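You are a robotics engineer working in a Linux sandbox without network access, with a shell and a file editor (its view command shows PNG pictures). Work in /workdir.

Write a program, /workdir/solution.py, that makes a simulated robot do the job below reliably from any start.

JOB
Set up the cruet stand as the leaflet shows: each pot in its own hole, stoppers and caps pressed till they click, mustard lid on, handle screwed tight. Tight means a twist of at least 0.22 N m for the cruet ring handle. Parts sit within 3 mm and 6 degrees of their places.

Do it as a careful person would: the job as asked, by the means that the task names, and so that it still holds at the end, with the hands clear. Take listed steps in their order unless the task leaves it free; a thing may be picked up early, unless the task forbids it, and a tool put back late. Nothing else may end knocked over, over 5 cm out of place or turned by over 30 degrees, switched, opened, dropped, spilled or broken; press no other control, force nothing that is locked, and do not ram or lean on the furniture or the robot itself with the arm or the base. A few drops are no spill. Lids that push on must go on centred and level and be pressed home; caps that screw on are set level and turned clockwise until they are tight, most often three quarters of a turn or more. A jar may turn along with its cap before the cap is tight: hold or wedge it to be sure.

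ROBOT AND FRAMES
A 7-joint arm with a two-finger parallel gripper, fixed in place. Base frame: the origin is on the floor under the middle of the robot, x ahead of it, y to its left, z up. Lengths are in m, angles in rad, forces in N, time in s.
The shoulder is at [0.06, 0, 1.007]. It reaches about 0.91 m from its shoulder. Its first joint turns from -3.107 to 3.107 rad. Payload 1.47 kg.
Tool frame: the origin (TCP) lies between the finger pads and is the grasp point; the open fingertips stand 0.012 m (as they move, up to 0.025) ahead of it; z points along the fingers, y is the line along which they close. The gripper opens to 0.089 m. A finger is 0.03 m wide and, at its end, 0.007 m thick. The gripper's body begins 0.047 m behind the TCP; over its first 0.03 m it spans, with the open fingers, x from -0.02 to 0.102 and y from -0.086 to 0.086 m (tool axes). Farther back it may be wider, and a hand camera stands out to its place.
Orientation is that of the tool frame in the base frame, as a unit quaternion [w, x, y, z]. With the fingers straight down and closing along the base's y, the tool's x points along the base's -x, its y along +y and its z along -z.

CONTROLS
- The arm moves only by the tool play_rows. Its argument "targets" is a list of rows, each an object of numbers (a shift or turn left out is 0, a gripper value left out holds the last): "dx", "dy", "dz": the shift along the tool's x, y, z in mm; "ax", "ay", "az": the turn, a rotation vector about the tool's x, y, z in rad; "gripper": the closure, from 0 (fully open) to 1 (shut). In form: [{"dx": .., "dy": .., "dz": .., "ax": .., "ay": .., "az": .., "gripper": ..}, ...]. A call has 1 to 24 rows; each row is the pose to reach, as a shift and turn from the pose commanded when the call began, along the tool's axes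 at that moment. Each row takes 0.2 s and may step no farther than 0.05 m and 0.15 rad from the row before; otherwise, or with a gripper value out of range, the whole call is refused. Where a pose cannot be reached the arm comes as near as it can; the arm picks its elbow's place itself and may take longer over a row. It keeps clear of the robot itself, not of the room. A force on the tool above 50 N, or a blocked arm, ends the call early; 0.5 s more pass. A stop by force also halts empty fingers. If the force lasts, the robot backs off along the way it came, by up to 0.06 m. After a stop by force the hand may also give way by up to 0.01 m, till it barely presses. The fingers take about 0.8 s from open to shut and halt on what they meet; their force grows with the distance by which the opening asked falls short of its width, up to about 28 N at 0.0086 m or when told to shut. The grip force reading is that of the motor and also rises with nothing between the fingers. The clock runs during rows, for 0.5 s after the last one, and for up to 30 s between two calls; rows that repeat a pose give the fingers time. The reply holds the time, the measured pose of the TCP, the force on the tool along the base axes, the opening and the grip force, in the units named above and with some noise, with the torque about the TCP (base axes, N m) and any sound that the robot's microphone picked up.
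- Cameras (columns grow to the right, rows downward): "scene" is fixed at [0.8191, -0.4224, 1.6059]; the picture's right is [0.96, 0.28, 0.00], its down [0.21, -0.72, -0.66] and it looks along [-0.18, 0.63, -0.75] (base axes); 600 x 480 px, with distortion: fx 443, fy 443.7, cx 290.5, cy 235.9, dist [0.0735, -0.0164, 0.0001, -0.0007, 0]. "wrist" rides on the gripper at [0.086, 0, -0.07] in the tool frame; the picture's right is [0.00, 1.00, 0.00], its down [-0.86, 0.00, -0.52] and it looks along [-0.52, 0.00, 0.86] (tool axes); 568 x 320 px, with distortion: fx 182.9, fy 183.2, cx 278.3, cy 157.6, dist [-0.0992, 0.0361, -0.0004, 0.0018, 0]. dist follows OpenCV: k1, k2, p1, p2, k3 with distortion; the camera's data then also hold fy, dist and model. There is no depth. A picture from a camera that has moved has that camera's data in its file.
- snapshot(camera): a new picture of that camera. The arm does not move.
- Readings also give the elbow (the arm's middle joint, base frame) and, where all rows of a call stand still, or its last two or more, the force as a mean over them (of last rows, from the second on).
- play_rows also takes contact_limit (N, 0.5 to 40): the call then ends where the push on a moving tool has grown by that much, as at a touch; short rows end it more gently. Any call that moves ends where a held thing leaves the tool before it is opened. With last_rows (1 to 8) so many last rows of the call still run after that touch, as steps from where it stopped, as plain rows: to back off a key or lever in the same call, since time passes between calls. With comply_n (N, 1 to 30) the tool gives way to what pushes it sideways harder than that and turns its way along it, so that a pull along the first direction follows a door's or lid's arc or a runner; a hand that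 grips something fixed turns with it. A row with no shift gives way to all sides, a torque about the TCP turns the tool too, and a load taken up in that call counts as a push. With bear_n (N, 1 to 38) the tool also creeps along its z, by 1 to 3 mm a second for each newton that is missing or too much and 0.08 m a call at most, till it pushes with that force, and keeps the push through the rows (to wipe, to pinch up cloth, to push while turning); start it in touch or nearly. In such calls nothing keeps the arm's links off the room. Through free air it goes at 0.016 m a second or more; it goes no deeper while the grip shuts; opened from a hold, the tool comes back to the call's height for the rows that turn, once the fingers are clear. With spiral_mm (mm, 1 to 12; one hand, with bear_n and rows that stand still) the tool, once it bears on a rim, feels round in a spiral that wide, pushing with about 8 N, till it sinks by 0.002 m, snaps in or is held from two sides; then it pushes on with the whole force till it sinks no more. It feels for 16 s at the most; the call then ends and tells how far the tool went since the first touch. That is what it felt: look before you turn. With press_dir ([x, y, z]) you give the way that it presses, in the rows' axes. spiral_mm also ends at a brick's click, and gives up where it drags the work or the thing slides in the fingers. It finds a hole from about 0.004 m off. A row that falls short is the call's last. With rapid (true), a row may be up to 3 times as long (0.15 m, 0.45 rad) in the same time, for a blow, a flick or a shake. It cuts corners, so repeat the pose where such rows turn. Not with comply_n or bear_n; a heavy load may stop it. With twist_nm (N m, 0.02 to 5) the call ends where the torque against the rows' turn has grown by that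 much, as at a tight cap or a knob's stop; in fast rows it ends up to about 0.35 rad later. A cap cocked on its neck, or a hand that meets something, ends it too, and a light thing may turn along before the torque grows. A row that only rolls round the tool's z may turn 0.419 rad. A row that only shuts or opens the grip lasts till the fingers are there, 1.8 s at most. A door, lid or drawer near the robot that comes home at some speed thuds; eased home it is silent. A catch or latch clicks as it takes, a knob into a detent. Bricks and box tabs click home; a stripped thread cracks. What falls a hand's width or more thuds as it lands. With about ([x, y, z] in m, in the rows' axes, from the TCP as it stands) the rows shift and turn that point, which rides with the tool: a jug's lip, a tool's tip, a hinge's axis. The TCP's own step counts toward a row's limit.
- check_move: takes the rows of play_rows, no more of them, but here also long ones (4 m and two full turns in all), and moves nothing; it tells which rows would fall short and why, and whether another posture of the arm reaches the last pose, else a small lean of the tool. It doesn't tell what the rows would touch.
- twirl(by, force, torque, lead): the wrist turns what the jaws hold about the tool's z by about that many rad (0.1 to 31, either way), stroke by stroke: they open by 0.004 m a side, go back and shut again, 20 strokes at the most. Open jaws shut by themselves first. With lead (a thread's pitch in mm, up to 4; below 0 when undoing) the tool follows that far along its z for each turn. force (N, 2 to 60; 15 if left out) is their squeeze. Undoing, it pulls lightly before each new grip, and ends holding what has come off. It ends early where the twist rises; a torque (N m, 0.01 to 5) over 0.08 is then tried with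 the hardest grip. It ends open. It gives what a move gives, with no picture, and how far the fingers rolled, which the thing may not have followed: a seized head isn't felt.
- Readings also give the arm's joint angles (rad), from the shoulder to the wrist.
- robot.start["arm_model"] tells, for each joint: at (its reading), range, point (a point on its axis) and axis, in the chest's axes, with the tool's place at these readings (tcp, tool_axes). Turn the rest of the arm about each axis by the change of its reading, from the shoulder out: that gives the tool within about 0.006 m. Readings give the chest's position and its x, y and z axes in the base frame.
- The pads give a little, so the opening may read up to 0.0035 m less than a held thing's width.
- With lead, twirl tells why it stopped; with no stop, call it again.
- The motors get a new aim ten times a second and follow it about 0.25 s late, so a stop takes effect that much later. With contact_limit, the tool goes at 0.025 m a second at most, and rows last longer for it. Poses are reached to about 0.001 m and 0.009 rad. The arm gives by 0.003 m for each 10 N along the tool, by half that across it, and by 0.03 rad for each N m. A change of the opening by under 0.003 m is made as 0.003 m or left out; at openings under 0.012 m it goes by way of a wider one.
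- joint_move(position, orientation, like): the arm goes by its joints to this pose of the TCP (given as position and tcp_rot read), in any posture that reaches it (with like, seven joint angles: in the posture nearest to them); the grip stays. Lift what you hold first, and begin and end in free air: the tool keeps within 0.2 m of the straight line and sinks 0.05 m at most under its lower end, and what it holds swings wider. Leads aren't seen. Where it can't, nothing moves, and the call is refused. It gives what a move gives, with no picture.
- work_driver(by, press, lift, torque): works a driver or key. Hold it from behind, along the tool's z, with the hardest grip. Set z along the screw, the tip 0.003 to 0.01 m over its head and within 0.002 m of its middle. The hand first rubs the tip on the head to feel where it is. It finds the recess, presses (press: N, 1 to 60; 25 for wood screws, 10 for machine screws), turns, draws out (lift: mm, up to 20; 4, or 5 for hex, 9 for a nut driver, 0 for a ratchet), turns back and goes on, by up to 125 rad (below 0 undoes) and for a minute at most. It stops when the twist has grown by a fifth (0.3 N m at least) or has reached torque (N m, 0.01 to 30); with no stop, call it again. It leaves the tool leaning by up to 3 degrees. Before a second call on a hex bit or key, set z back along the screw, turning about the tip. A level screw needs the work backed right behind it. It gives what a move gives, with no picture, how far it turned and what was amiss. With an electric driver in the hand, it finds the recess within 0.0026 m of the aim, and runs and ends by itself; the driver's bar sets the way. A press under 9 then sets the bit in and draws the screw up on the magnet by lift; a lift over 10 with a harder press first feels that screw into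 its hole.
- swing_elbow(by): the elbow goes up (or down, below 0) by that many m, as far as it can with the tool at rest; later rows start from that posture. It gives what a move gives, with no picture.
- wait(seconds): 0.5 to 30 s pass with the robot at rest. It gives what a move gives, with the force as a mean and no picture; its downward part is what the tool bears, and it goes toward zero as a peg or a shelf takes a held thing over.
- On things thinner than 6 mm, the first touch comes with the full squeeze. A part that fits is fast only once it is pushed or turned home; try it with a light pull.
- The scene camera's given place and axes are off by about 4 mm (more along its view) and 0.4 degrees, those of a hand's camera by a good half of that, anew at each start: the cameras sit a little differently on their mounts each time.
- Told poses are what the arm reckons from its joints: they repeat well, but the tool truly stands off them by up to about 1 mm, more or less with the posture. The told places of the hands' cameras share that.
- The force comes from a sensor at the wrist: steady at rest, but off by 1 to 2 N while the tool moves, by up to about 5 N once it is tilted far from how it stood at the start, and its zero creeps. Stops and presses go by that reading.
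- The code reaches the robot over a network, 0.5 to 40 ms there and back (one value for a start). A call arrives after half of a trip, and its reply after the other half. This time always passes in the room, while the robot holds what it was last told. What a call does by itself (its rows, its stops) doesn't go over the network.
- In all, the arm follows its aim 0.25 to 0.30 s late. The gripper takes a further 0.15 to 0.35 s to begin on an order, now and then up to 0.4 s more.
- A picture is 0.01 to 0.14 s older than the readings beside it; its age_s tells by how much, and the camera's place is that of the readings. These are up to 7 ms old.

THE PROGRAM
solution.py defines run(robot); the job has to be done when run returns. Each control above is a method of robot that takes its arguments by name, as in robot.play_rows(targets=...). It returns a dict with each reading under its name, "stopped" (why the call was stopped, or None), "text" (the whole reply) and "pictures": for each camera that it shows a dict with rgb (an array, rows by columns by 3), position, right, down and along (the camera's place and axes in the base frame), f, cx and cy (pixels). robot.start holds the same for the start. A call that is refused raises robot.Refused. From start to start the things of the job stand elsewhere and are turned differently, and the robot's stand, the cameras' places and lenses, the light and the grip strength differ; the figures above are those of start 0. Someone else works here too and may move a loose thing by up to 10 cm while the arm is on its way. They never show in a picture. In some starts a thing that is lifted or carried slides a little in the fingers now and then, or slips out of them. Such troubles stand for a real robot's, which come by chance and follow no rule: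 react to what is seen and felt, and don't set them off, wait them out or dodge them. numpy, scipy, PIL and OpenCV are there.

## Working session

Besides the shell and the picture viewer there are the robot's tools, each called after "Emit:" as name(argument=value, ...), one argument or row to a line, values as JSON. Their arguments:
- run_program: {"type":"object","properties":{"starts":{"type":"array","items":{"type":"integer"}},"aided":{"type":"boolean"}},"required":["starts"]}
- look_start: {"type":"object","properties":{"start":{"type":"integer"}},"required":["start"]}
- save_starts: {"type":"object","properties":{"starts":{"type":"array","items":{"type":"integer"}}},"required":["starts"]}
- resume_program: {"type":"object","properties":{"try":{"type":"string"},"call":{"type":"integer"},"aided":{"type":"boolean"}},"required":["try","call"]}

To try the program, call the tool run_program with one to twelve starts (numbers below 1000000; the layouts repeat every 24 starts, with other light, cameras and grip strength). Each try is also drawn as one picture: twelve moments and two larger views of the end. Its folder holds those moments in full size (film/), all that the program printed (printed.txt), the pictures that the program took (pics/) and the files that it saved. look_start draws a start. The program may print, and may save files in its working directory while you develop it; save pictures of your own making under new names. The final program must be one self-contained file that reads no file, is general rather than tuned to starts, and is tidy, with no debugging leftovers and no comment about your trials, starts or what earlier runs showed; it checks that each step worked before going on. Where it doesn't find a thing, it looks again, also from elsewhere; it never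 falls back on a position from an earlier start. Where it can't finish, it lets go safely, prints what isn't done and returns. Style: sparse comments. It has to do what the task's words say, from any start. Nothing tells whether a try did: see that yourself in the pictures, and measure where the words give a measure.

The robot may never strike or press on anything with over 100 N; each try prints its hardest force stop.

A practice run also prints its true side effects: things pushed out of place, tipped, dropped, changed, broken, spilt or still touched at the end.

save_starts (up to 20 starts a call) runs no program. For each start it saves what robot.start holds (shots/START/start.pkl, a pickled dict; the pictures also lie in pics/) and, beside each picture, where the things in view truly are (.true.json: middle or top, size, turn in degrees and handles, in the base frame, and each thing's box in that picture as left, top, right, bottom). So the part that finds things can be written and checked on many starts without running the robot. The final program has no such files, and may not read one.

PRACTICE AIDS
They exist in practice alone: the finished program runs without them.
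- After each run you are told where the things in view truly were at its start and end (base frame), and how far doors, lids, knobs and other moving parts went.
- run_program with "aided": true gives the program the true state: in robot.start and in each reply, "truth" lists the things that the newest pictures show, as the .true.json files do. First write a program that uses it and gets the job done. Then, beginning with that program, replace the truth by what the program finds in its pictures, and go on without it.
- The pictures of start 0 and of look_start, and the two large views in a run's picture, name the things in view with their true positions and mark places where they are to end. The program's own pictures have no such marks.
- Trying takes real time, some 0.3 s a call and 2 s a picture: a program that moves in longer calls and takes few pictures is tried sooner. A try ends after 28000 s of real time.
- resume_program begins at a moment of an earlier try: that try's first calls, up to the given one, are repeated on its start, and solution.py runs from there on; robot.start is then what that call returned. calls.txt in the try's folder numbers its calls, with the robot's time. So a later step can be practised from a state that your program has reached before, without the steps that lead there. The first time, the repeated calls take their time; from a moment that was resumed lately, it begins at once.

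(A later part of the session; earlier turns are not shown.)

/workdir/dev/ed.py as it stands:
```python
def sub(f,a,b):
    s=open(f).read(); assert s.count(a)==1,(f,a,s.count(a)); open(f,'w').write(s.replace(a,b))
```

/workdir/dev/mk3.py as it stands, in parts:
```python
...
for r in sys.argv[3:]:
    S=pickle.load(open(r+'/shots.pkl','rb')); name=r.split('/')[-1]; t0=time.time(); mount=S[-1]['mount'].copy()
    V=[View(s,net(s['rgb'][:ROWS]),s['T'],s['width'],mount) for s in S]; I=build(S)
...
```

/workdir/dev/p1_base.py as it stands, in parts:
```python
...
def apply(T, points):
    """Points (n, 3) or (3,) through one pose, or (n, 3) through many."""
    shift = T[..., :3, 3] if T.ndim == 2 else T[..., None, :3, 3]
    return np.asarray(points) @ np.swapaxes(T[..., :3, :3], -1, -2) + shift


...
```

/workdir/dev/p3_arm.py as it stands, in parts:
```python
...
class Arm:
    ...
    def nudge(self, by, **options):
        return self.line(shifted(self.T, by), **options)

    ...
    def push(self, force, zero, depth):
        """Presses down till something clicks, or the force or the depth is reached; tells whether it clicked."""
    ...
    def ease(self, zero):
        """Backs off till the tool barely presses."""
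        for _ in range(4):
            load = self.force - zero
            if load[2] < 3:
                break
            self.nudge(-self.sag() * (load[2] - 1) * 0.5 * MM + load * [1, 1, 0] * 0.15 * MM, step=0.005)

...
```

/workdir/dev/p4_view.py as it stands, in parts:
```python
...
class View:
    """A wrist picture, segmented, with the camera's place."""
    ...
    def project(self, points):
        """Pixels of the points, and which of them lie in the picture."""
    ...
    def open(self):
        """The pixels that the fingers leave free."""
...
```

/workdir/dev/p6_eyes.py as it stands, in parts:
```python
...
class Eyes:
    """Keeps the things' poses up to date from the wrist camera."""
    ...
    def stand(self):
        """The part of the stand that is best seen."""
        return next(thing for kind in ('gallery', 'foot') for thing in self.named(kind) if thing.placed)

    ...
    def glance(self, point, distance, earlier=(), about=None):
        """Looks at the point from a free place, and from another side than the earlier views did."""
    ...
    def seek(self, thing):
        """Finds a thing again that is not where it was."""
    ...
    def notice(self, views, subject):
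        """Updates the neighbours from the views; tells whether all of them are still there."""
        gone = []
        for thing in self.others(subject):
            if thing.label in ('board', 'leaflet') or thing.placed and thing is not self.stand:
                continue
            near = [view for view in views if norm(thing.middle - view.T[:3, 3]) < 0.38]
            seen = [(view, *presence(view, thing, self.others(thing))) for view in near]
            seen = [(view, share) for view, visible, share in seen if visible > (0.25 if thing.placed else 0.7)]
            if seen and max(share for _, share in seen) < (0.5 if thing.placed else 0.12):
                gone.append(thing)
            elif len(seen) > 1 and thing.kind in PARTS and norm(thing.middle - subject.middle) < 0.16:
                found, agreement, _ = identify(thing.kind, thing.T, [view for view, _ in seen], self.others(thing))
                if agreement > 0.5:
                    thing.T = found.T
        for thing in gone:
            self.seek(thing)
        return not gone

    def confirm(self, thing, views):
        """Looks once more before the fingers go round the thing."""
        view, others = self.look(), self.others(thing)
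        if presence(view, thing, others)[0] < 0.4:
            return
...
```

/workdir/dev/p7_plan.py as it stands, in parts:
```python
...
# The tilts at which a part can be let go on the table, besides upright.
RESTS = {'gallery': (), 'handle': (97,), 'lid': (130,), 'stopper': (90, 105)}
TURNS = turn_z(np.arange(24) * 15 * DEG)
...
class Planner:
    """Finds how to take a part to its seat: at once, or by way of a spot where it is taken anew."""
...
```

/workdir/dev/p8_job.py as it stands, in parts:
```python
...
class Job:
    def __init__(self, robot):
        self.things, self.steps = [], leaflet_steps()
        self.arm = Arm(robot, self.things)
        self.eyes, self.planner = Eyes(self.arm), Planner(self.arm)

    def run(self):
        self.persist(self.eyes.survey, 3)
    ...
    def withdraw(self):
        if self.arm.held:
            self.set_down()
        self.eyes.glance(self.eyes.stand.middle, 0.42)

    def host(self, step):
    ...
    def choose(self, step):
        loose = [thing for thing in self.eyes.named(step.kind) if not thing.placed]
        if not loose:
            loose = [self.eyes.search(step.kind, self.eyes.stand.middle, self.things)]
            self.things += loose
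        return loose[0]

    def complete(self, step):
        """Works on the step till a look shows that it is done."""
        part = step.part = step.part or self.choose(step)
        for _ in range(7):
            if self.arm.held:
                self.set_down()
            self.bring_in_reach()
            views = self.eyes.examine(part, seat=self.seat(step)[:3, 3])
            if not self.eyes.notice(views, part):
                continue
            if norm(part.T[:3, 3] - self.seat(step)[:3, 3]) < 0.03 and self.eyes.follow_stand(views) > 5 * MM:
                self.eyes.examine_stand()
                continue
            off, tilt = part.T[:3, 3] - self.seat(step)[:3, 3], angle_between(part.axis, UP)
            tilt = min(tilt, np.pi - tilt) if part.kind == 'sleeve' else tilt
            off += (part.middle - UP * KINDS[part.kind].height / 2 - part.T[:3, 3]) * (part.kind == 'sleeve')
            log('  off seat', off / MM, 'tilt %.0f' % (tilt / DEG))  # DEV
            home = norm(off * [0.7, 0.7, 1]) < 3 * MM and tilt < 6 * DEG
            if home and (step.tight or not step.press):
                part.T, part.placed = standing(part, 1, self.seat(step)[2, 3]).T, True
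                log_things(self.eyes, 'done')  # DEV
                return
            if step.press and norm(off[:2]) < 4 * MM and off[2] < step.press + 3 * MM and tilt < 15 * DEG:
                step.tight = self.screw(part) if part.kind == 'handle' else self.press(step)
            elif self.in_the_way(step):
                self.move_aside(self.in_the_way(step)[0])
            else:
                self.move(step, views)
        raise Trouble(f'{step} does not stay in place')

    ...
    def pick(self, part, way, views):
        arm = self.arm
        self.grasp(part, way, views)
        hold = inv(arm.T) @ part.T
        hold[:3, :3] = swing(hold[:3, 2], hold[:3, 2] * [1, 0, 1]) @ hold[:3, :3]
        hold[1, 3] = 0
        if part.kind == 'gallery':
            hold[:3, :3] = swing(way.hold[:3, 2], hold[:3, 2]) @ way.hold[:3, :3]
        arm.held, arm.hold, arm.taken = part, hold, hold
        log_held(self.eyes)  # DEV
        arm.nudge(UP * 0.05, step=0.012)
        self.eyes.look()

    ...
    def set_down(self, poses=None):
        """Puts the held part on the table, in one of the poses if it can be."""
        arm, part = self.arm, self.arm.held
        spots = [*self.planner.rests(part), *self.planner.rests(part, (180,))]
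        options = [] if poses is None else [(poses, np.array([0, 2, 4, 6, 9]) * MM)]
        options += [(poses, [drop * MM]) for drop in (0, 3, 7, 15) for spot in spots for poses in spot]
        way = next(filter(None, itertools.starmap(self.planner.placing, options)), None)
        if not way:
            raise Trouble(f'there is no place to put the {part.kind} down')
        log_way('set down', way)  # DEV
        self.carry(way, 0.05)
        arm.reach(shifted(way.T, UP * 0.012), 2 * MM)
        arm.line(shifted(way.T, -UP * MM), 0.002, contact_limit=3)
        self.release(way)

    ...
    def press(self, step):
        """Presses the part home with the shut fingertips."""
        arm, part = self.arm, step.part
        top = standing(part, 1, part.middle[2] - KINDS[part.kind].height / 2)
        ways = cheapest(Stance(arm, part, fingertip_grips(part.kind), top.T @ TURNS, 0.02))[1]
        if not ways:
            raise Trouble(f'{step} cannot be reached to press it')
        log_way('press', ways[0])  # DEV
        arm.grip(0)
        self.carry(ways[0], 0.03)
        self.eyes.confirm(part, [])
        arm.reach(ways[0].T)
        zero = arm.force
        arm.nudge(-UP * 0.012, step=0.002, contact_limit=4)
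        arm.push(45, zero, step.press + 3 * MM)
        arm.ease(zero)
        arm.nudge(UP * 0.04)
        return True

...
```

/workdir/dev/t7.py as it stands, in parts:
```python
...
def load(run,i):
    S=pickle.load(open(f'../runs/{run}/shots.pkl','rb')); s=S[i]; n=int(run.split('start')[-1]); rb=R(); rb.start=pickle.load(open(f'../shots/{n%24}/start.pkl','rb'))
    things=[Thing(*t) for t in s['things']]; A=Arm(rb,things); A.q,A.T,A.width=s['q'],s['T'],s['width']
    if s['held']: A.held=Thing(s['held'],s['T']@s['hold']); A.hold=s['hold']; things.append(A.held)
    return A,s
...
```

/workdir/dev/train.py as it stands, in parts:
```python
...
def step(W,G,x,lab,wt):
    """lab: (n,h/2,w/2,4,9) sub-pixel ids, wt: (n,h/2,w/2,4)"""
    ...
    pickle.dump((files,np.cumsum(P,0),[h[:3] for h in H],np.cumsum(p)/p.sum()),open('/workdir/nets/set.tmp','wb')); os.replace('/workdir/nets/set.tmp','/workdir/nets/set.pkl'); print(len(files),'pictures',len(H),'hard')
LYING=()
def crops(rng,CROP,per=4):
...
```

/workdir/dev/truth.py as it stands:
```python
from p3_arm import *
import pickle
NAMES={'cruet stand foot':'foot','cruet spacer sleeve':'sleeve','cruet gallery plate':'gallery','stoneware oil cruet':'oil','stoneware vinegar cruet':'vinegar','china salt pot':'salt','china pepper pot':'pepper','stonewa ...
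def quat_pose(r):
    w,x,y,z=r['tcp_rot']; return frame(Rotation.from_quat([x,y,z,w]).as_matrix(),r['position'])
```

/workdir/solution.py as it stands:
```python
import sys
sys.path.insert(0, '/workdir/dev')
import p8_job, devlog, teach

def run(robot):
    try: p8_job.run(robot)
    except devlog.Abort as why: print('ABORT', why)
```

View /tmp/m.png

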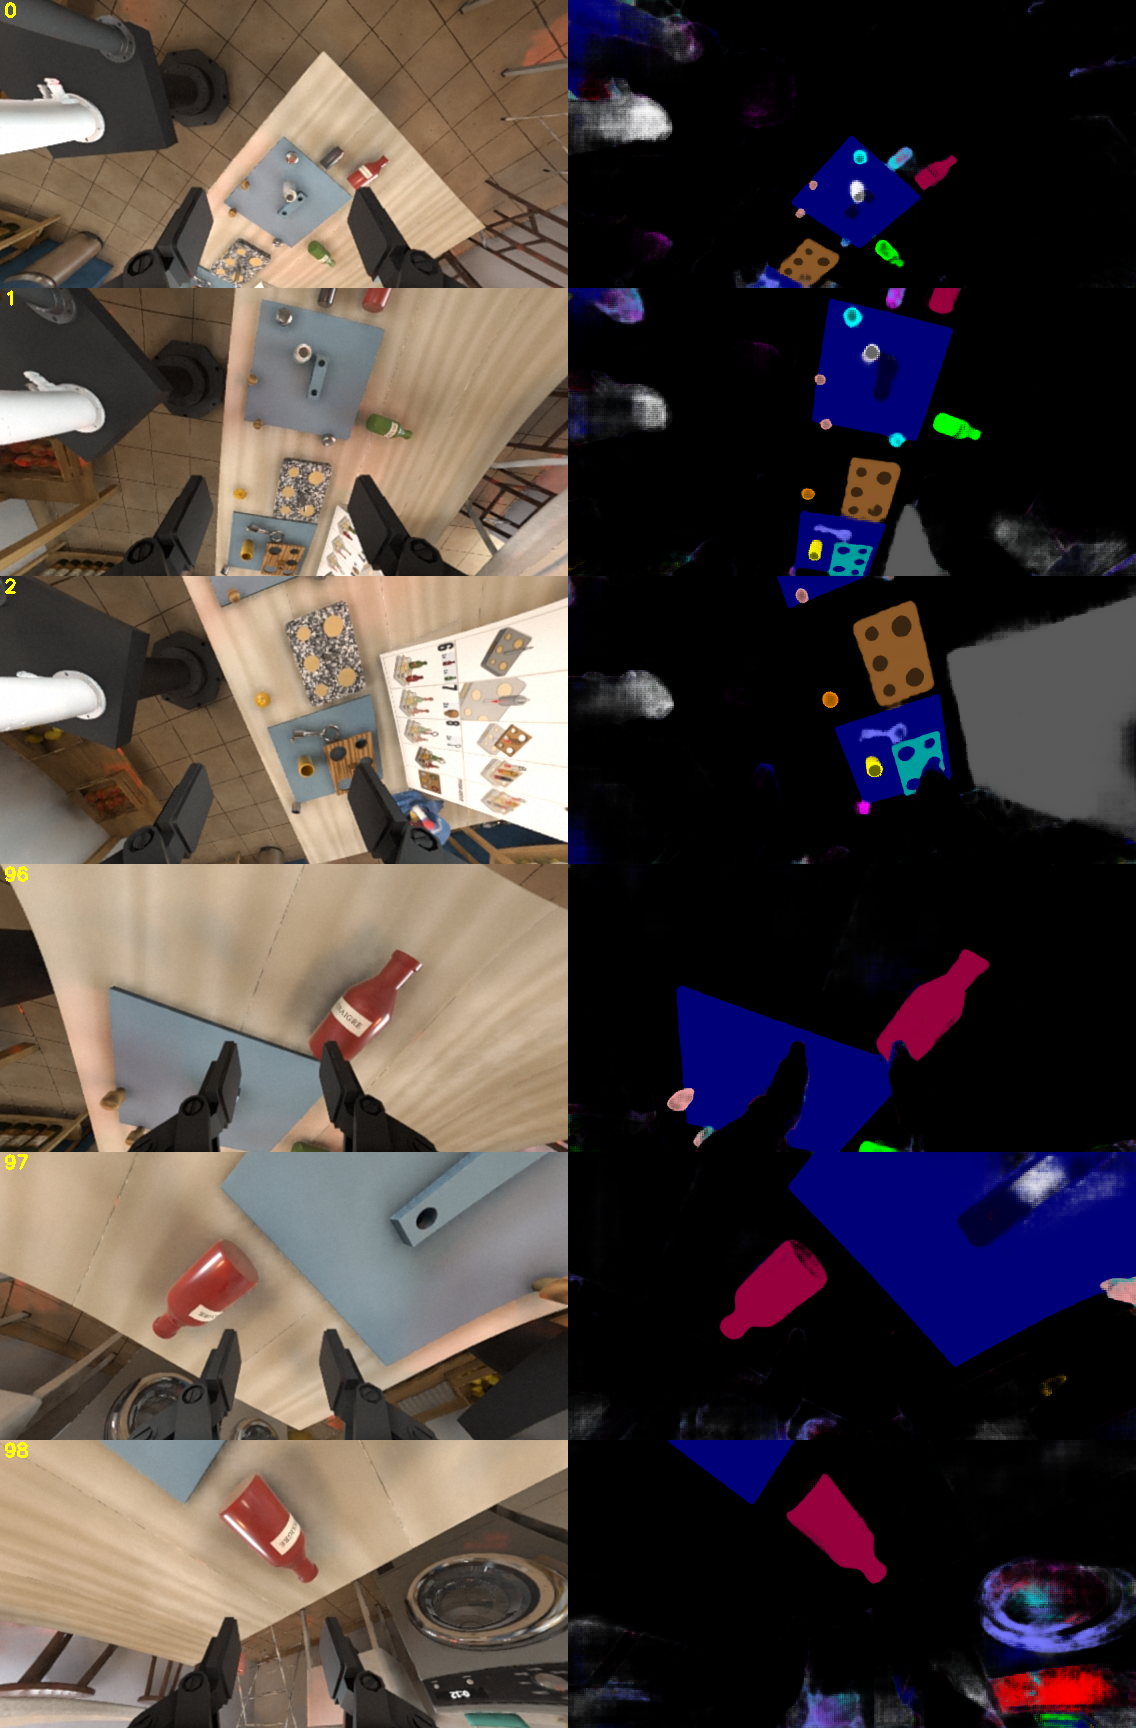

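```bash
cd /workdir/dev; export OPENBLAS_NUM_THREADS=1; sleep 40; tail -1 /tmp/l1.txt | cut -c1-300; rm /tmp/m.png; python3 mlk.py 0 '026*' mustard lid cap cap pepper sleeve stopper salt
```

```text
 67s
```

View /tmp/m.png

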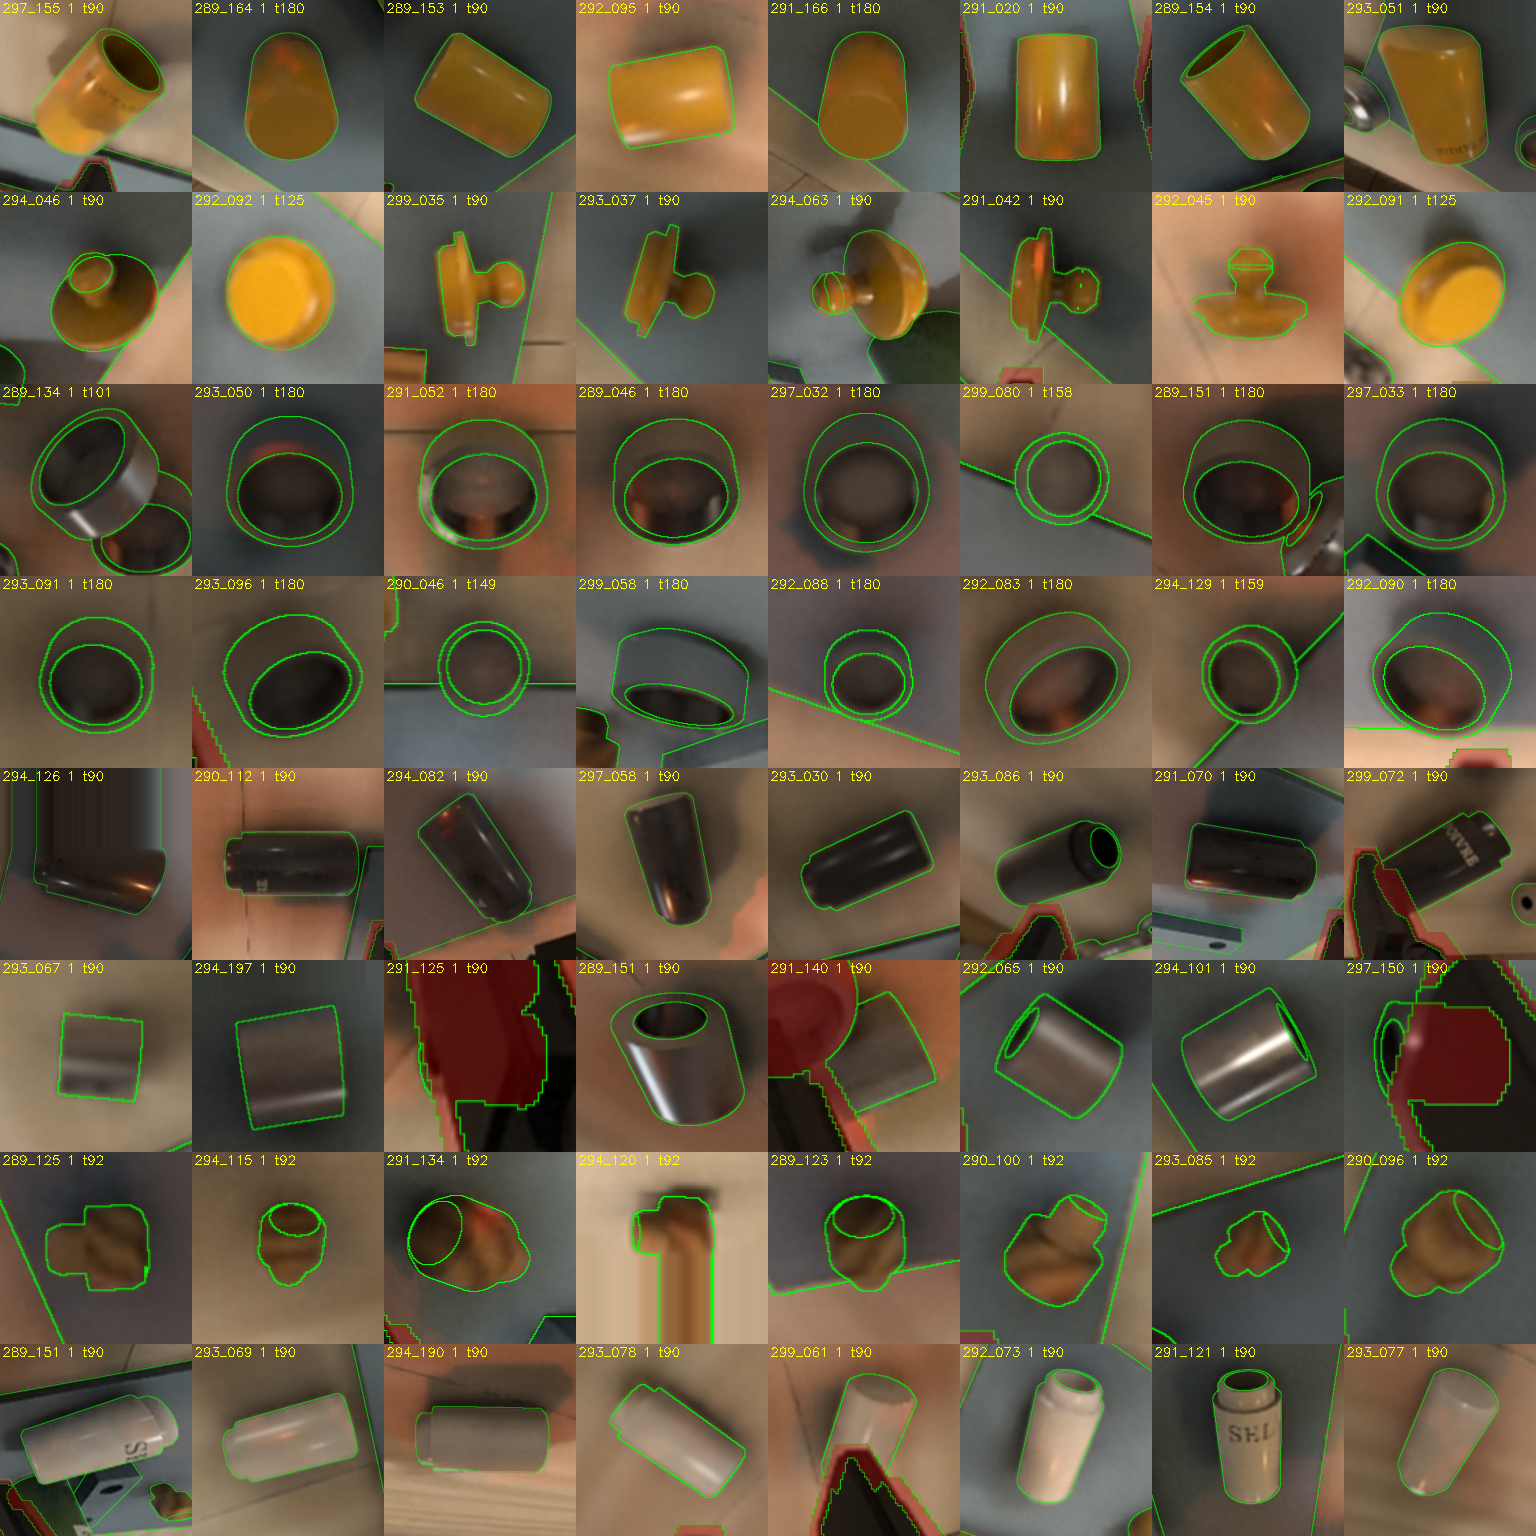

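```bash
cd /workdir/dev; export OPENBLAS_NUM_THREADS=1; sed -i 's/^LYING=()/LYING=(26,)/' train.py; python3 train.py
sleep 560; tail -3 ../nets/n9.log
```

```text
8747 pictures 63657 hard
9000 loss 0.4421 edge 0.3278 2265s
10000 loss 0.4413 edge 0.3246 2445s
11000 loss 0.4452 edge 0.3291 2626s
```

```bash
cd /workdir/dev; export OPENBLAS_NUM_THREADS=1; cat > t15.py <<'EOF'
from label import *
import glob,os
done={}
u,v=np.meshgrid(np.linspace(-.21,.21,380),np.linspace(.162,-.162,290)); P=np.stack([u,v,0*u+.002],-1)@rot([54.2*DEG,0,0]).T+[0,0,.1325]
for r in sorted(glob.glob('../runs/02[2-6]_*'))[::-1]:
    n=int(r.split('start')[-1])%24
    if n in done or not os.path.exists(r+'/shots.pkl'): continue
    S=pickle.load(open(r+'/shots.pkl','rb')); T=[t[1] for t in S[-1]['things'] if t[0]=='leaflet']
    if not T: continue
    W=apply(T[0],P.reshape(-1,3)).reshape(P.shape); best=None
    for s in S:
        V=View(s,None,s['T'],s['width'],S[-1]['mount']); uv,ins=V.project(W[::12,::12])
        if ins.mean()<.9: continue
        c=np.round(uv[ins]).astype(int); sc=V.open[c[:,1],c[:,0]].mean()**6*ins.mean()**6*cv2.contourArea(cv2.convexHull(uv[ins].astype('f')))
        if best is None or sc>best[0]: best=(sc,s,V)
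    uv=best[2].project(W)[0].astype('f'); im=cv2.remap(best[1]['rgb'],uv[...,0],uv[...,1],cv2.INTER_CUBIC); cv2.putText(im,str(n),(2,20),0,.7,(255,0,0),2); done[n]=im
T=[done[k] for k in sorted(done)]; print(sorted(done)); T+=[T[0]*0]*(-len(T)%5); cv2.imwrite('/tmp/m.png',np.vstack([np.hstack(T[i:i+5]) for i in range(0,len(T),5)])[...,::-1])
EOF
python3 t15.py; grep -h -m1 'survey foot' ../runs/025_start271/log.txt; grep 'stand gallery' ../runs/025_start271/log.txt | tail -1; python3 -c "
import pickle;S=pickle.load(open('../runs/025_start271/shots.pkl','rb'));print([t[1][:3,3] for t in S[-1]['things'] if t[0]=='foot'])"
```

```text
[0, 1, 2, 3, 4, 5, 6, 7, 8, 9, 10, 11, 12, 13, 14, 15, 16, 17, 18, 19, 21, 22, 23]
   survey foot [0.552 0.484 0.789] ERR [-0.3 -3.9 -0. ] tilt 0/0 yaw -0.0
  stand gallery 0.88 0.88 shift 0.6 ERR [ 0.2 -0.4  0.2] tilt 0/0 yaw -0.2
[array([0.53475581, 0.47570775, 0.74020184])]
```

View /tmp/m.png

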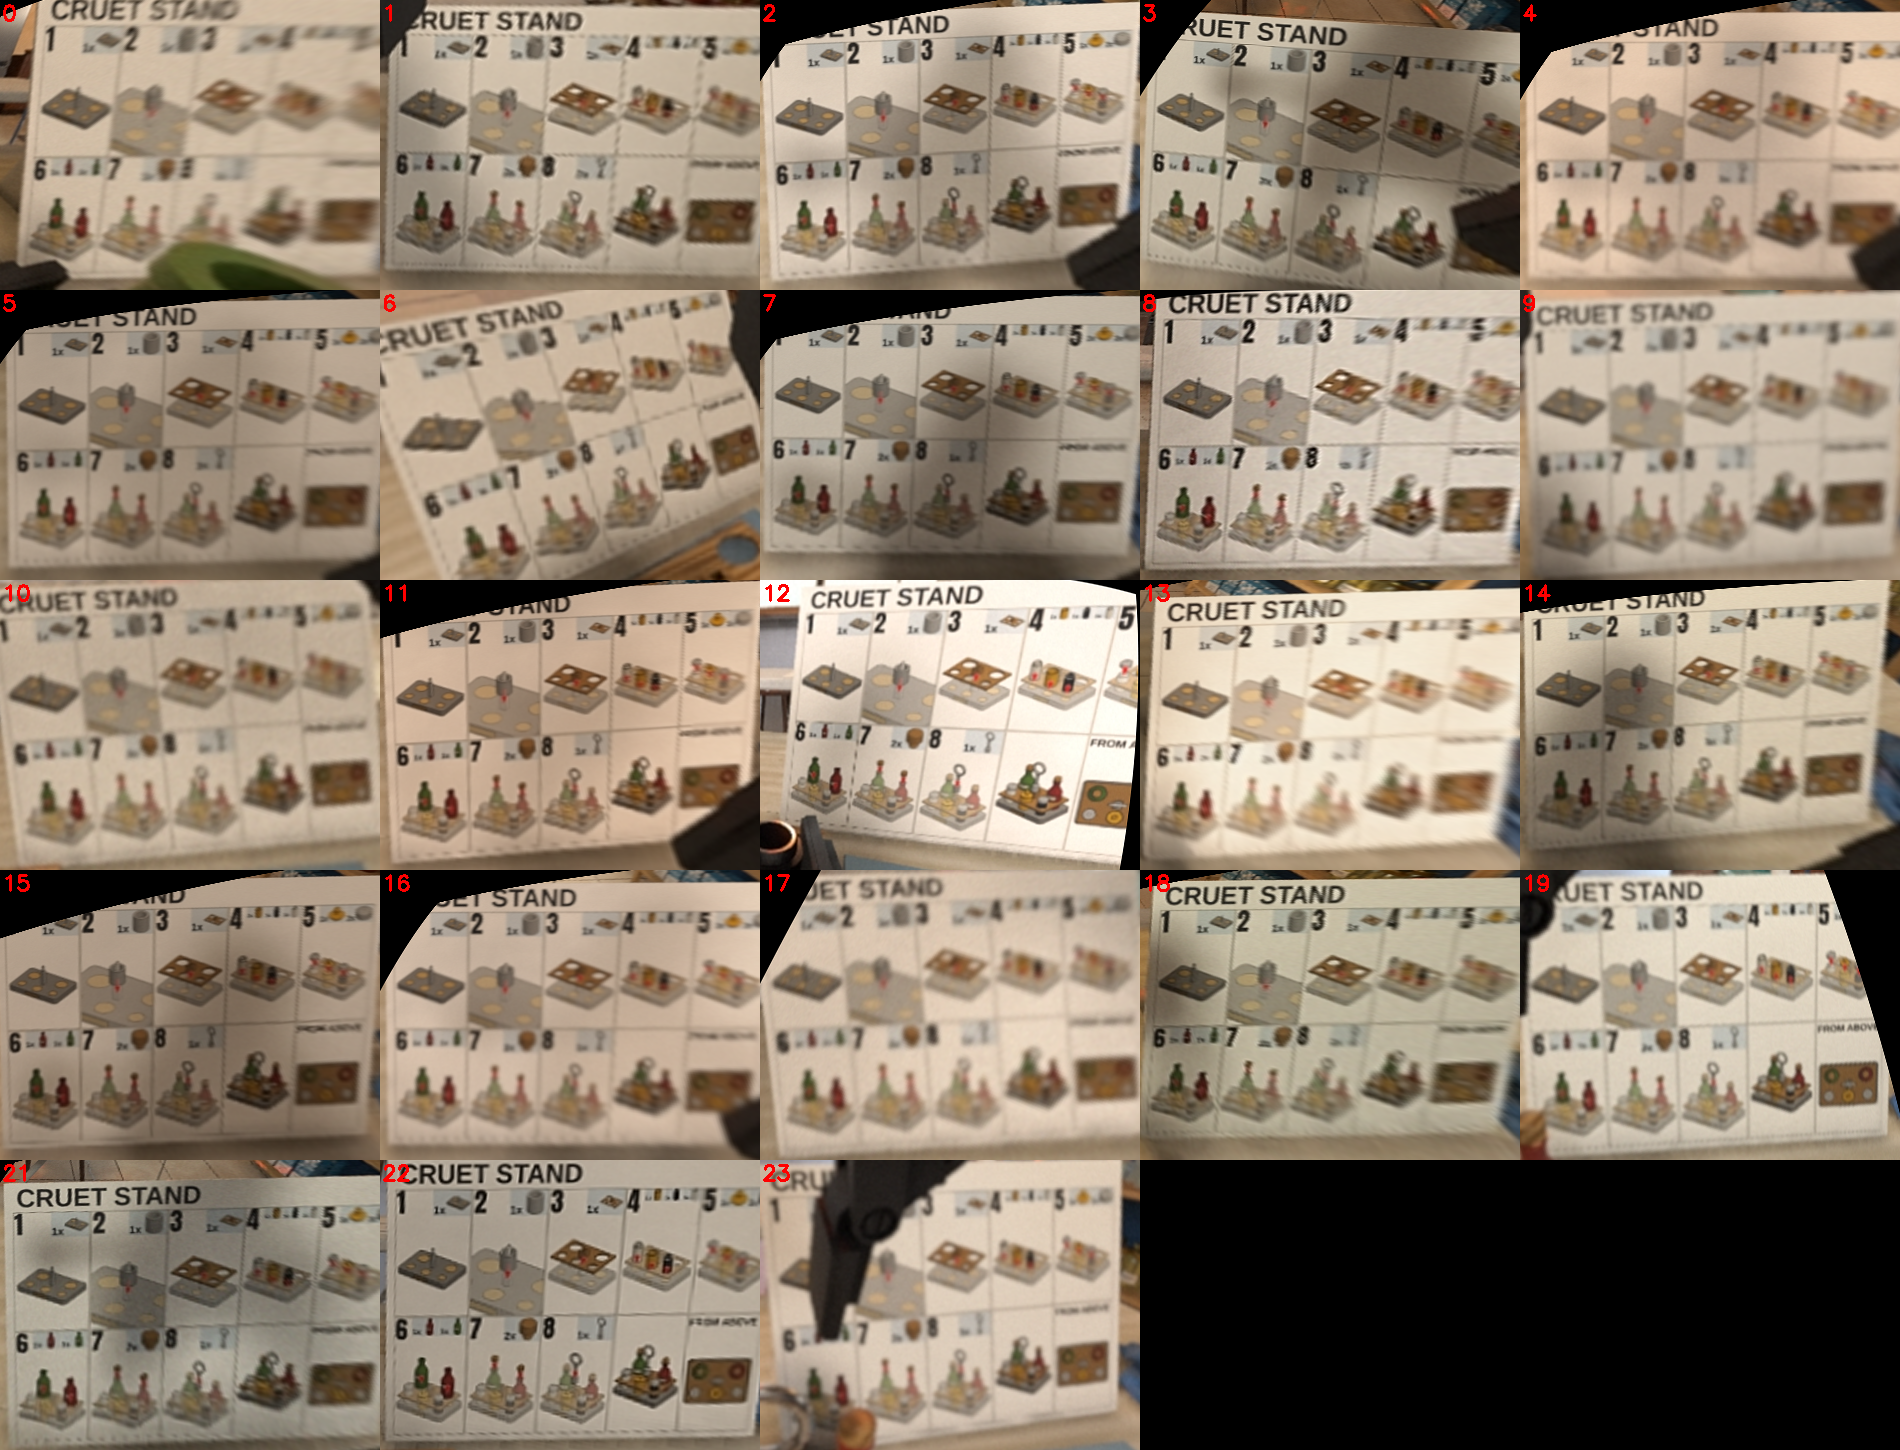

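```bash
cd /workdir/dev; export OPENBLAS_NUM_THREADS=1; python3 - <<'EOF'
from ed import sub
f='p6_eyes.py'
sub(f,"""        for thing in gone:
            self.seek(thing)
        return not gone""","""        for thing in gone:
            try:
                self.seek(thing)
            except Trouble:
                if thing.placed:
                    raise
                self.things.remove(thing)  # it is looked for again when its turn comes
        return not gone""")
f='p8_job.py'
sub(f,"""        self.eyes.glance(self.eyes.stand.middle, 0.42)
""","""        if self.things:
            self.eyes.glance(self.eyes.stand.middle, 0.42)
""")
sub(f,"""        part = step.part = step.part or self.choose(step)
""","""        part = step.part = step.part if step.part in self.things else self.choose(step)
""")
sub(f,"""        self.eyes, self.planner = Eyes(self.arm), Planner(self.arm)
""","""        self.eyes, self.planner = Eyes(self.arm), Planner(self.arm)
        self.origin = None  # where the held part was taken from
""")
sub(f,"""        arm.held, arm.hold, arm.taken = part, hold, hold
""","""        arm.held, arm.hold, arm.taken, self.origin = part, hold, hold, arm.T @ hold
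""")
sub(f,"""        way = next(filter(None, itertools.starmap""","""        options.append((self.origin[None], np.array([0, 3, 7, 15]) * MM))
        way = next(filter(None, itertools.starmap""")
sub(f,"""        arm.push(45, zero, step.press + 3 * MM)
        arm.ease(zero)
        arm.nudge(UP * 0.04)
        return True""","""        home = arm.push(45, zero, step.press + 3 * MM) or (arm.force - zero)[2] > 30
        arm.ease(zero)
        arm.nudge(UP * 0.04)
        return home""")
sub('p7_plan.py',"'lid': (130,)","'lid': (125, 90)")
EOF
grep -h -A14 'press lean' ../runs/025_*/log.txt | grep play_rows | cut -c1-170 | head -40; grep -h 'calibrated leaflet' ../runs/02[56]*/log.txt | cut -c1-100
```

```text
    . 256 376.1 play_rows {'n': 1, 'to': [1.0]} [0.5743, 0.1966, 0.8848] [0.0, 0.1, -0.3] 0.0
    . 259 378.1 play_rows {'n': 2, 'to': [0.1, 0.0, 30.1, -0.002, 0.003, -0.004]} [0.569, 0.1831, 0.8671] [-0.3, 0.5, 0.0] 0.0
    . 260 378.9 play_rows {'n': 1, 'to': [-0.0, -0.5, 0.1, 0.001, -0.002, 0.008]} [0.569, 0.183, 0.8666] [-0.2, 0.3, 0.0] 0.0
    . 261 379.8 play_rows {'n': 1, 'to': [-0.1, -0.4, -0.4, 0.002, -0.003, -0.001]} [0.5698, 0.1825, 0.8664] [-0.7, 0.1, -0.2] 0.0
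    . 262 381.4 play_rows {'contact_limit': 4, 'n': 7, 'to': [0.0, 0.0, 12.0, -0.0, -0.0, -0.0]} [0.5702, 0.1831, 0.8614] [-0.4, 0.1, 0.3] 0.0 stopped in row 6: the force
    . 263 382.6 play_rows {'n': 3, 'to': [0.9, 0.8, 5.0, -0.0, 0.0, 0.0]} [0.5705, 0.1832, 0.8614] [-1.6, -0.4, 7.4] 0.0
    . 264 383.8 play_rows {'n': 3, 'to': [1.1, 0.9, 5.0, -0.0, -0.0, 0.0]} [0.5704, 0.1832, 0.8613] [-2.1, -0.6, 14.1] 0.0
    . 265 385.0 play_rows {'n': 3, 'to': [1.2, 1.0, 5.0, -0.0, 0.0, 0.0]} [0.5704, 0.183, 0.8613] [-2.5, 0.3, 20.7] 0.0
    . 266 386.1 play_rows {'n': 3, 'to': [1.1, 1.1, 5.0, -0.0, -0.0, 0.0]} [0.5705, 0.183, 0.8612] [-4.3, -0.7, 28.0] 0.0
    . 267 387.3 play_rows {'n': 3, 'to': [1.4, 1.3, 5.0, 0.0, -0.0, 0.0]} [0.5705, 0.1829, 0.8612] [-4.5, -0.8, 34.6] 0.0
    . 358 501.5 play_rows {'n': 1, 'to': [1.0]} [0.5269, 0.2065, 0.88] [-0.2, 0.0, -0.9] 0.0
    . 361 504.1 play_rows {'n': 2, 'to': [-0.2, -0.3, 30.3, 0.003, -0.002, -0.002]} [0.5134, 0.2203, 0.8679] [0.1, 0.2, -0.6] 0.0
    . 362 504.8 play_rows {'n': 1, 'to': [-0.2, 0.8, -0.1, -0.0, 0.0, 0.001]} [0.5146, 0.2205, 0.8678] [0.2, 0.4, -0.3] 0.0
    . 363 506.5 play_rows {'contact_limit': 4, 'n': 7, 'to': [0.0, 0.0, 12.0, 0.0, 0.0, 0.0]} [0.5149, 0.2204, 0.862] [0.0, 0.2, 0.1] 0.0 stopped in row 6: the force on t
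    . 364 507.7 play_rows {'n': 3, 'to': [-0.3, -1.3, 5.0, 0.0, 0.0, 0.0]} [0.5148, 0.2201, 0.8617] [-0.5, 0.1, 7.0] 0.0
    . 365 508.9 play_rows {'n': 3, 'to': [-0.3, -1.4, 5.0, -0.0, -0.0, 0.0]} [0.5146, 0.2199, 0.8606] [-0.7, 0.6, 12.6] 0.0 heard: snap
    . 366 509.9 play_rows {'n': 2, 'to': [0.4, 1.4, -5.9, -0.0, -0.0, 0.0]} [0.5148, 0.22, 0.8606] [0.5, 0.3, 4.4] 0.0
    . 367 510.6 play_rows {'n': 1, 'to': [0.1, 0.5, -1.8, 0.0, -0.0, -0.0]} [0.5142, 0.2198, 0.8608] [0.9, 0.4, 2.1] 0.0
    . 368 511.6 play_rows {'n': 2, 'to': [0.0, 0.1, -40.0, 0.0, -0.0, 0.0]} [0.5141, 0.2195, 0.8998] [0.0, -0.3, -0.7] 0.0
    . 626 871.7 play_rows {'n': 1, 'to': [1.0]} [0.499, 0.3444, 0.9562] [-0.4, 0.0, -0.2] 0.0
    . 629 874.0 play_rows {'n': 2, 'to': [-0.6, 0.2, 30.7, 0.001, -0.003, 0.0]} [0.5151, 0.3292, 0.9244] [-0.9, -0.4, 0.4] 0.0
    . 630 874.8 play_rows {'n': 1, 'to': [0.6, -0.0, 0.3, -0.002, 0.004, 0.002]} [0.5146, 0.3289, 0.9222] [-0.3, -0.2, -0.3] 0.0
    . 631 875.5 play_rows {'n': 1, 'to': [0.5, -0.6, -1.9, 0.005, -0.003, 0.002]} [0.5162, 0.3285, 0.9252] [-0.4, 0.0, -0.1] 0.0
    . 632 877.5 play_rows {'contact_limit': 4, 'n': 7, 'to': [0.0, 0.0, 12.0, -0.0, -0.0, 0.0]} [0.5167, 0.3288, 0.9187] [-0.3, 0.1, 0.3] 0.0 stopped in row 7: the force 
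    . 633 878.7 play_rows {'n': 3, 'to': [0.1, 1.2, 5.0, 0.0, 0.0, -0.0]} [0.5161, 0.3287, 0.9185] [-0.2, 0.4, 6.5] 0.0
    . 634 879.8 play_rows {'n': 3, 'to': [0.1, 1.2, 5.0, 0.0, 0.0, -0.0]} [0.5162, 0.3288, 0.9184] [-0.6, 0.0, 13.0] 0.0
    . 635 881.0 play_rows {'n': 3, 'to': [0.1, 1.3, 5.0, 0.0, 0.0, -0.0]} [0.5163, 0.329, 0.9182] [-0.8, -0.5, 19.2] 0.0
    . 636 882.1 play_rows {'n': 3, 'to': [0.2, 1.4, 5.0, 0.0, 0.0, 0.0]} [0.5164, 0.3292, 0.9181] [-0.8, -0.7, 25.1] 0.0
    . 637 883.3 play_rows {'n': 3, 'to': [0.2, 1.5, 5.0, 0.0, 0.0, -0.0]} [0.5161, 0.3285, 0.9171] [-0.4, -0.4, 29.3] 0.0 heard: snap
   calibrated leaflet [0.9   0.213 0.873] ERR [-21.6   4.   -0.5] tilt 0/0 yaw -1.3
   calibrated leaflet [0.838 0.314 0.873] ERR [-21.9 -15.1  -0.5] tilt 0/0 yaw 0.4
   calibrated leaflet [0.934 0.304 0.873] ERR [-29.2 -16.4  -0.5] tilt 0/0 yaw -9.6
   calibrated leaflet [0.89  0.335 0.872] ERR [-50.3 -12.9  -0.5] tilt 0/0 yaw 10.9
   calibrated leaflet [0.892 0.254 0.873] ERR [-26.  -21.2  -0.5] tilt 0/0 yaw -4.2
   calibrated leaflet [0.778 0.325 0.873] ERR [-15.4  -3.2  -0.5] tilt 0/0 yaw -0.4
   calibrated leaflet [0.851 0.407 0.873] ERR [-25.3 -11.5  -0.5] tilt 0/0 yaw -6.6
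   calibrated leaflet [0.772 0.341 0.873] ERR [-10.9  -7.1  -0.5] tilt 0/0 yaw -1.2
   calibrated leaflet [0.799 0.234 0.872] ERR [-16.2  -5.1  -0.5] tilt 0/0 yaw 1.0
   calibrated leaflet [0.808 0.308 0.873] ERR [-19.9  -9.4  -0.5] tilt 0/0 yaw -4.2
   calibrated leaflet [0.736 0.294 0.873] ERR [-7.1  2.6 -0.5] tilt 0/0 yaw 5.8
   calibrated leaflet [0.806 0.317 0.873] ERR [-13.3   1.9  -0.5] tilt 0/0 yaw 0.6
   calibrated leaflet [0.819 0.315 0.873] ERR [-15.2  -4.8  -0.5] tilt 0/0 yaw -1.0
   calibrated leaflet [0.874 0.211 0.872] ERR [-39.9  17.3  -0.5] tilt 0/0 yaw -33.0
   calibrated leaflet [0.841 0.348 0.873] ERR [-14.4  -5.9  -0.5] tilt 0/0 yaw -4.2
   calibrated leaflet [0.803 0.379 0.873] ERR [-19.   -9.3  -0.5] tilt 0/0 yaw -4.5
```

```bash
cd /workdir/dev; export OPENBLAS_NUM_THREADS=1; cat > /tmp/loop.sh <<'EOF'
cd /workdir/dev
for s in 28000 52000; do
  until grep -q "^$s " ../nets/n9.log; do sleep 5; done
  cp ../nets/n9.pkl /tmp/ck$s.pkl; pkill -STOP -f 'train.py ../nets/n9'; python3 mine.py /tmp/ck$s.pkl > /tmp/mine$s.txt 2>&1; python3 train.py; pkill -CONT -f 'train.py ../nets/n9'
done
until grep -q "^80000 " ../nets/n9.log; do sleep 5; done; echo finished
EOF
which pkill pgrep; bash /tmp/loop.sh
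```

```text
/sbin/pkill
/sbin/pgrep
Still running in the background as job /tmp/bash_jobs.1000/f21bce84d364 (pid 12033).
```

```bash
tail -3 /workdir/nets/n9.log; pgrep -af 'train.py|loop.sh|mine.py'; ls /tmp/bash_jobs.1000/f21bce84d364; cat /tmp/mine*.txt 2>/dev/null
```

```text
21000 loss 0.4247 edge 0.3231 4392s
22000 loss 0.4215 edge 0.3188 4550s
23000 loss 0.4324 edge 0.3257 4704s
12037 bash /tmp/loop.sh
pid
stderr
stdout
waiter
```

```bash
sleep 575; tail -1 /workdir/nets/n9.log
```

```text
30000 loss 0.4067 edge 0.3189 6418s
```

```bash
sleep 400; tail -1 /workdir/nets/n9.log; cat /tmp/mine*.txt
```

```text
32000 loss 0.4186 edge 0.3217 6720s
8747 pictures 125406 blobs
    foot recall 0.967 prec 0.970 | taken for bg 0.008 gallery 0.007 pepper 0.007 | false bg 0.018 leaflet 0.004
 gallery recall 0.980 prec 0.913 | taken for stopper 0.007 bg 0.005 pepper 0.002 | false bg 0.067 foot 0.006
  sleeve recall 0.711 prec 0.545 | taken for pepper 0.063 bg 0.051 cap 0.046 | false bg 0.189 handle 0.086
 mustard recall 0.972 prec 0.696 | taken for lid 0.016 gallery 0.008 foot 0.002 | false bg 0.244 lid 0.036
     lid recall 0.905 prec 0.873 | taken for mustard 0.088 gallery 0.003 bg 0.001 | false bg 0.078 mustard 0.027
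    salt recall 0.886 prec 0.552 | taken for bg 0.038 board 0.027 cap 0.014 | false bg 0.378 leaflet 0.021
  pepper recall 0.907 prec 0.720 | taken for gallery 0.023 bg 0.017 cap 0.014 | false bg 0.110 board 0.054
     cap recall 0.915 prec 0.814 | taken for pepper 0.019 bg 0.015 board 0.013 | false bg 0.075 handle 0.051
     oil recall 0.977 prec 0.951 | taken for bg 0.007 board 0.007 gallery 0.003 | false bg 0.038 leaflet 0.006
 vinegar recall 0.973 prec 0.912 | taken for bg 0.014 gallery 0.004 pepper 0.003 | false bg 0.067 leaflet 0.014
 stopper recall 0.964 prec 0.794 | taken for gallery 0.024 bg 0.005 leaflet 0.002 | false gallery 0.084 bg 0.073
  handle recall 0.750 prec 0.793 | taken for bg 0.071 cap 0.071 sleeve 0.031 | false bg 0.152 foot 0.015
```

```bash
sleep 578
```

```text
(no output)
```

```bash
sleep 578
```

```text
(no output)
```

```bash
sleep 578
```

```text
(no output)
```

```bash
sleep 578
```

```text
(no output)
```

```bash
sleep 578
```

```text
(no output)
```

```bash
sleep 578
```

```text
(no output)
```

```bash
sleep 570; tail -2 /workdir/nets/n9.log; cat /tmp/mine52000.txt
```

```text
52000 loss 0.3295 edge 0.2923 10086s
53000 loss 0.3263 edge 0.2913 10813s
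8747 pictures 69995 blobs
    foot recall 0.980 prec 0.982 | taken for bg 0.005 gallery 0.005 sleeve 0.003 | false bg 0.008 pepper 0.004
 gallery recall 0.989 prec 0.984 | taken for bg 0.004 foot 0.002 stopper 0.001 | false bg 0.005 foot 0.004
  sleeve recall 0.872 prec 0.331 | taken for foot 0.040 board 0.029 bg 0.029 | false bg 0.251 pepper 0.235
 mustard recall 0.959 prec 0.949 | taken for lid 0.030 gallery 0.005 bg 0.003 | false bg 0.017 lid 0.016
     lid recall 0.964 prec 0.933 | taken for mustard 0.029 bg 0.003 gallery 0.002 | false mustard 0.051 bg 0.008
    salt recall 0.920 prec 0.821 | taken for bg 0.036 sleeve 0.012 board 0.010 | false bg 0.115 board 0.023
  pepper recall 0.676 prec 0.966 | taken for sleeve 0.162 foot 0.031 cap 0.028 | false gallery 0.012 board 0.007
     cap recall 0.905 prec 0.919 | taken for sleeve 0.033 handle 0.021 salt 0.012 | false pepper 0.024 bg 0.019
     oil recall 0.991 prec 0.976 | taken for bg 0.005 board 0.001 gallery 0.001 | false bg 0.008 board 0.005
 vinegar recall 0.977 prec 0.990 | taken for bg 0.010 oil 0.004 gallery 0.003 | false bg 0.007 board 0.001
 stopper recall 0.942 prec 0.958 | taken for gallery 0.026 cap 0.014 bg 0.009 | false gallery 0.018 board 0.012
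  handle recall 0.928 prec 0.782 | taken for bg 0.031 board 0.011 sleeve 0.010 | false bg 0.110 board 0.024
```

```bash
tail -1 /workdir/nets/n9.log; pgrep -f 'train.py' | wc -l; sleep 570
```

```text
55000 loss 0.3165 edge 0.2864 11150s
3
```

```bash
sleep 578
```

```text
(no output)
```

```bash
sleep 578
```

```text
(no output)
```

```bash
sleep 578
```

```text
(no output)
```

```bash
sleep 578
```

```text
(no output)
```

```bash
sleep 578
```

```text
(no output)
```

```bash
for i in $(seq 114); do grep -q '^80000 ' /workdir/nets/n9.log && break; sleep 5; done; tail -3 /workdir/nets/n9.log
```

```text
77000 loss 0.2275 edge 0.2489 14915s
78000 loss 0.2200 edge 0.2487 15077s
79000 loss 0.2133 edge 0.2454 15233s
```

```bash
for i in $(seq 100); do grep -q '^80000 ' /workdir/nets/n9.log && break; sleep 3; done; tail -1 /workdir/nets/n9.log; cd /workdir/dev; export OPENBLAS_NUM_THREADS=1; sleep 3; cp ../nets/n9.pkl ../nets/current.pkl; python3 mine.py ../nets/n9.pkl '02[56]_*'
```

```text
80000 loss 0.2125 edge 0.2441 15409s
2264 pictures 8212 blobs
    foot recall 0.990 prec 0.995 | taken for bg 0.003 sleeve 0.003 gallery 0.001 | false bg 0.002 gallery 0.001
 gallery recall 0.996 prec 0.994 | taken for foot 0.001 bg 0.001 stopper 0.001 | false bg 0.003 foot 0.001
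  sleeve recall 0.935 prec 0.865 | taken for cap 0.016 board 0.012 bg 0.012 | false foot 0.070 bg 0.017
 mustard recall 0.987 prec 0.988 | taken for lid 0.006 bg 0.002 gallery 0.002 | false lid 0.007 bg 0.003
     lid recall 0.975 prec 0.972 | taken for mustard 0.017 bg 0.004 stopper 0.001 | false mustard 0.016 bg 0.009
    salt recall 0.971 prec 0.948 | taken for bg 0.014 board 0.005 cap 0.004 | false bg 0.034 board 0.006
  pepper recall 0.977 prec 0.962 | taken for board 0.006 cap 0.005 bg 0.004 | false board 0.012 bg 0.012
     cap recall 0.965 prec 0.955 | taken for board 0.008 bg 0.007 pepper 0.005 | false bg 0.015 board 0.010
     oil recall 0.993 prec 0.993 | taken for bg 0.003 board 0.002 cap 0.000 | false bg 0.004 board 0.001
 vinegar recall 0.993 prec 0.988 | taken for bg 0.005 leaflet 0.000 board 0.000 | false bg 0.010 board 0.001
 stopper recall 0.994 prec 0.975 | taken for gallery 0.004 bg 0.001 board 0.000 | false gallery 0.007 bg 0.006
  handle recall 0.955 prec 0.924 | taken for bg 0.021 board 0.007 sleeve 0.007 | false bg 0.044 foot 0.011
```

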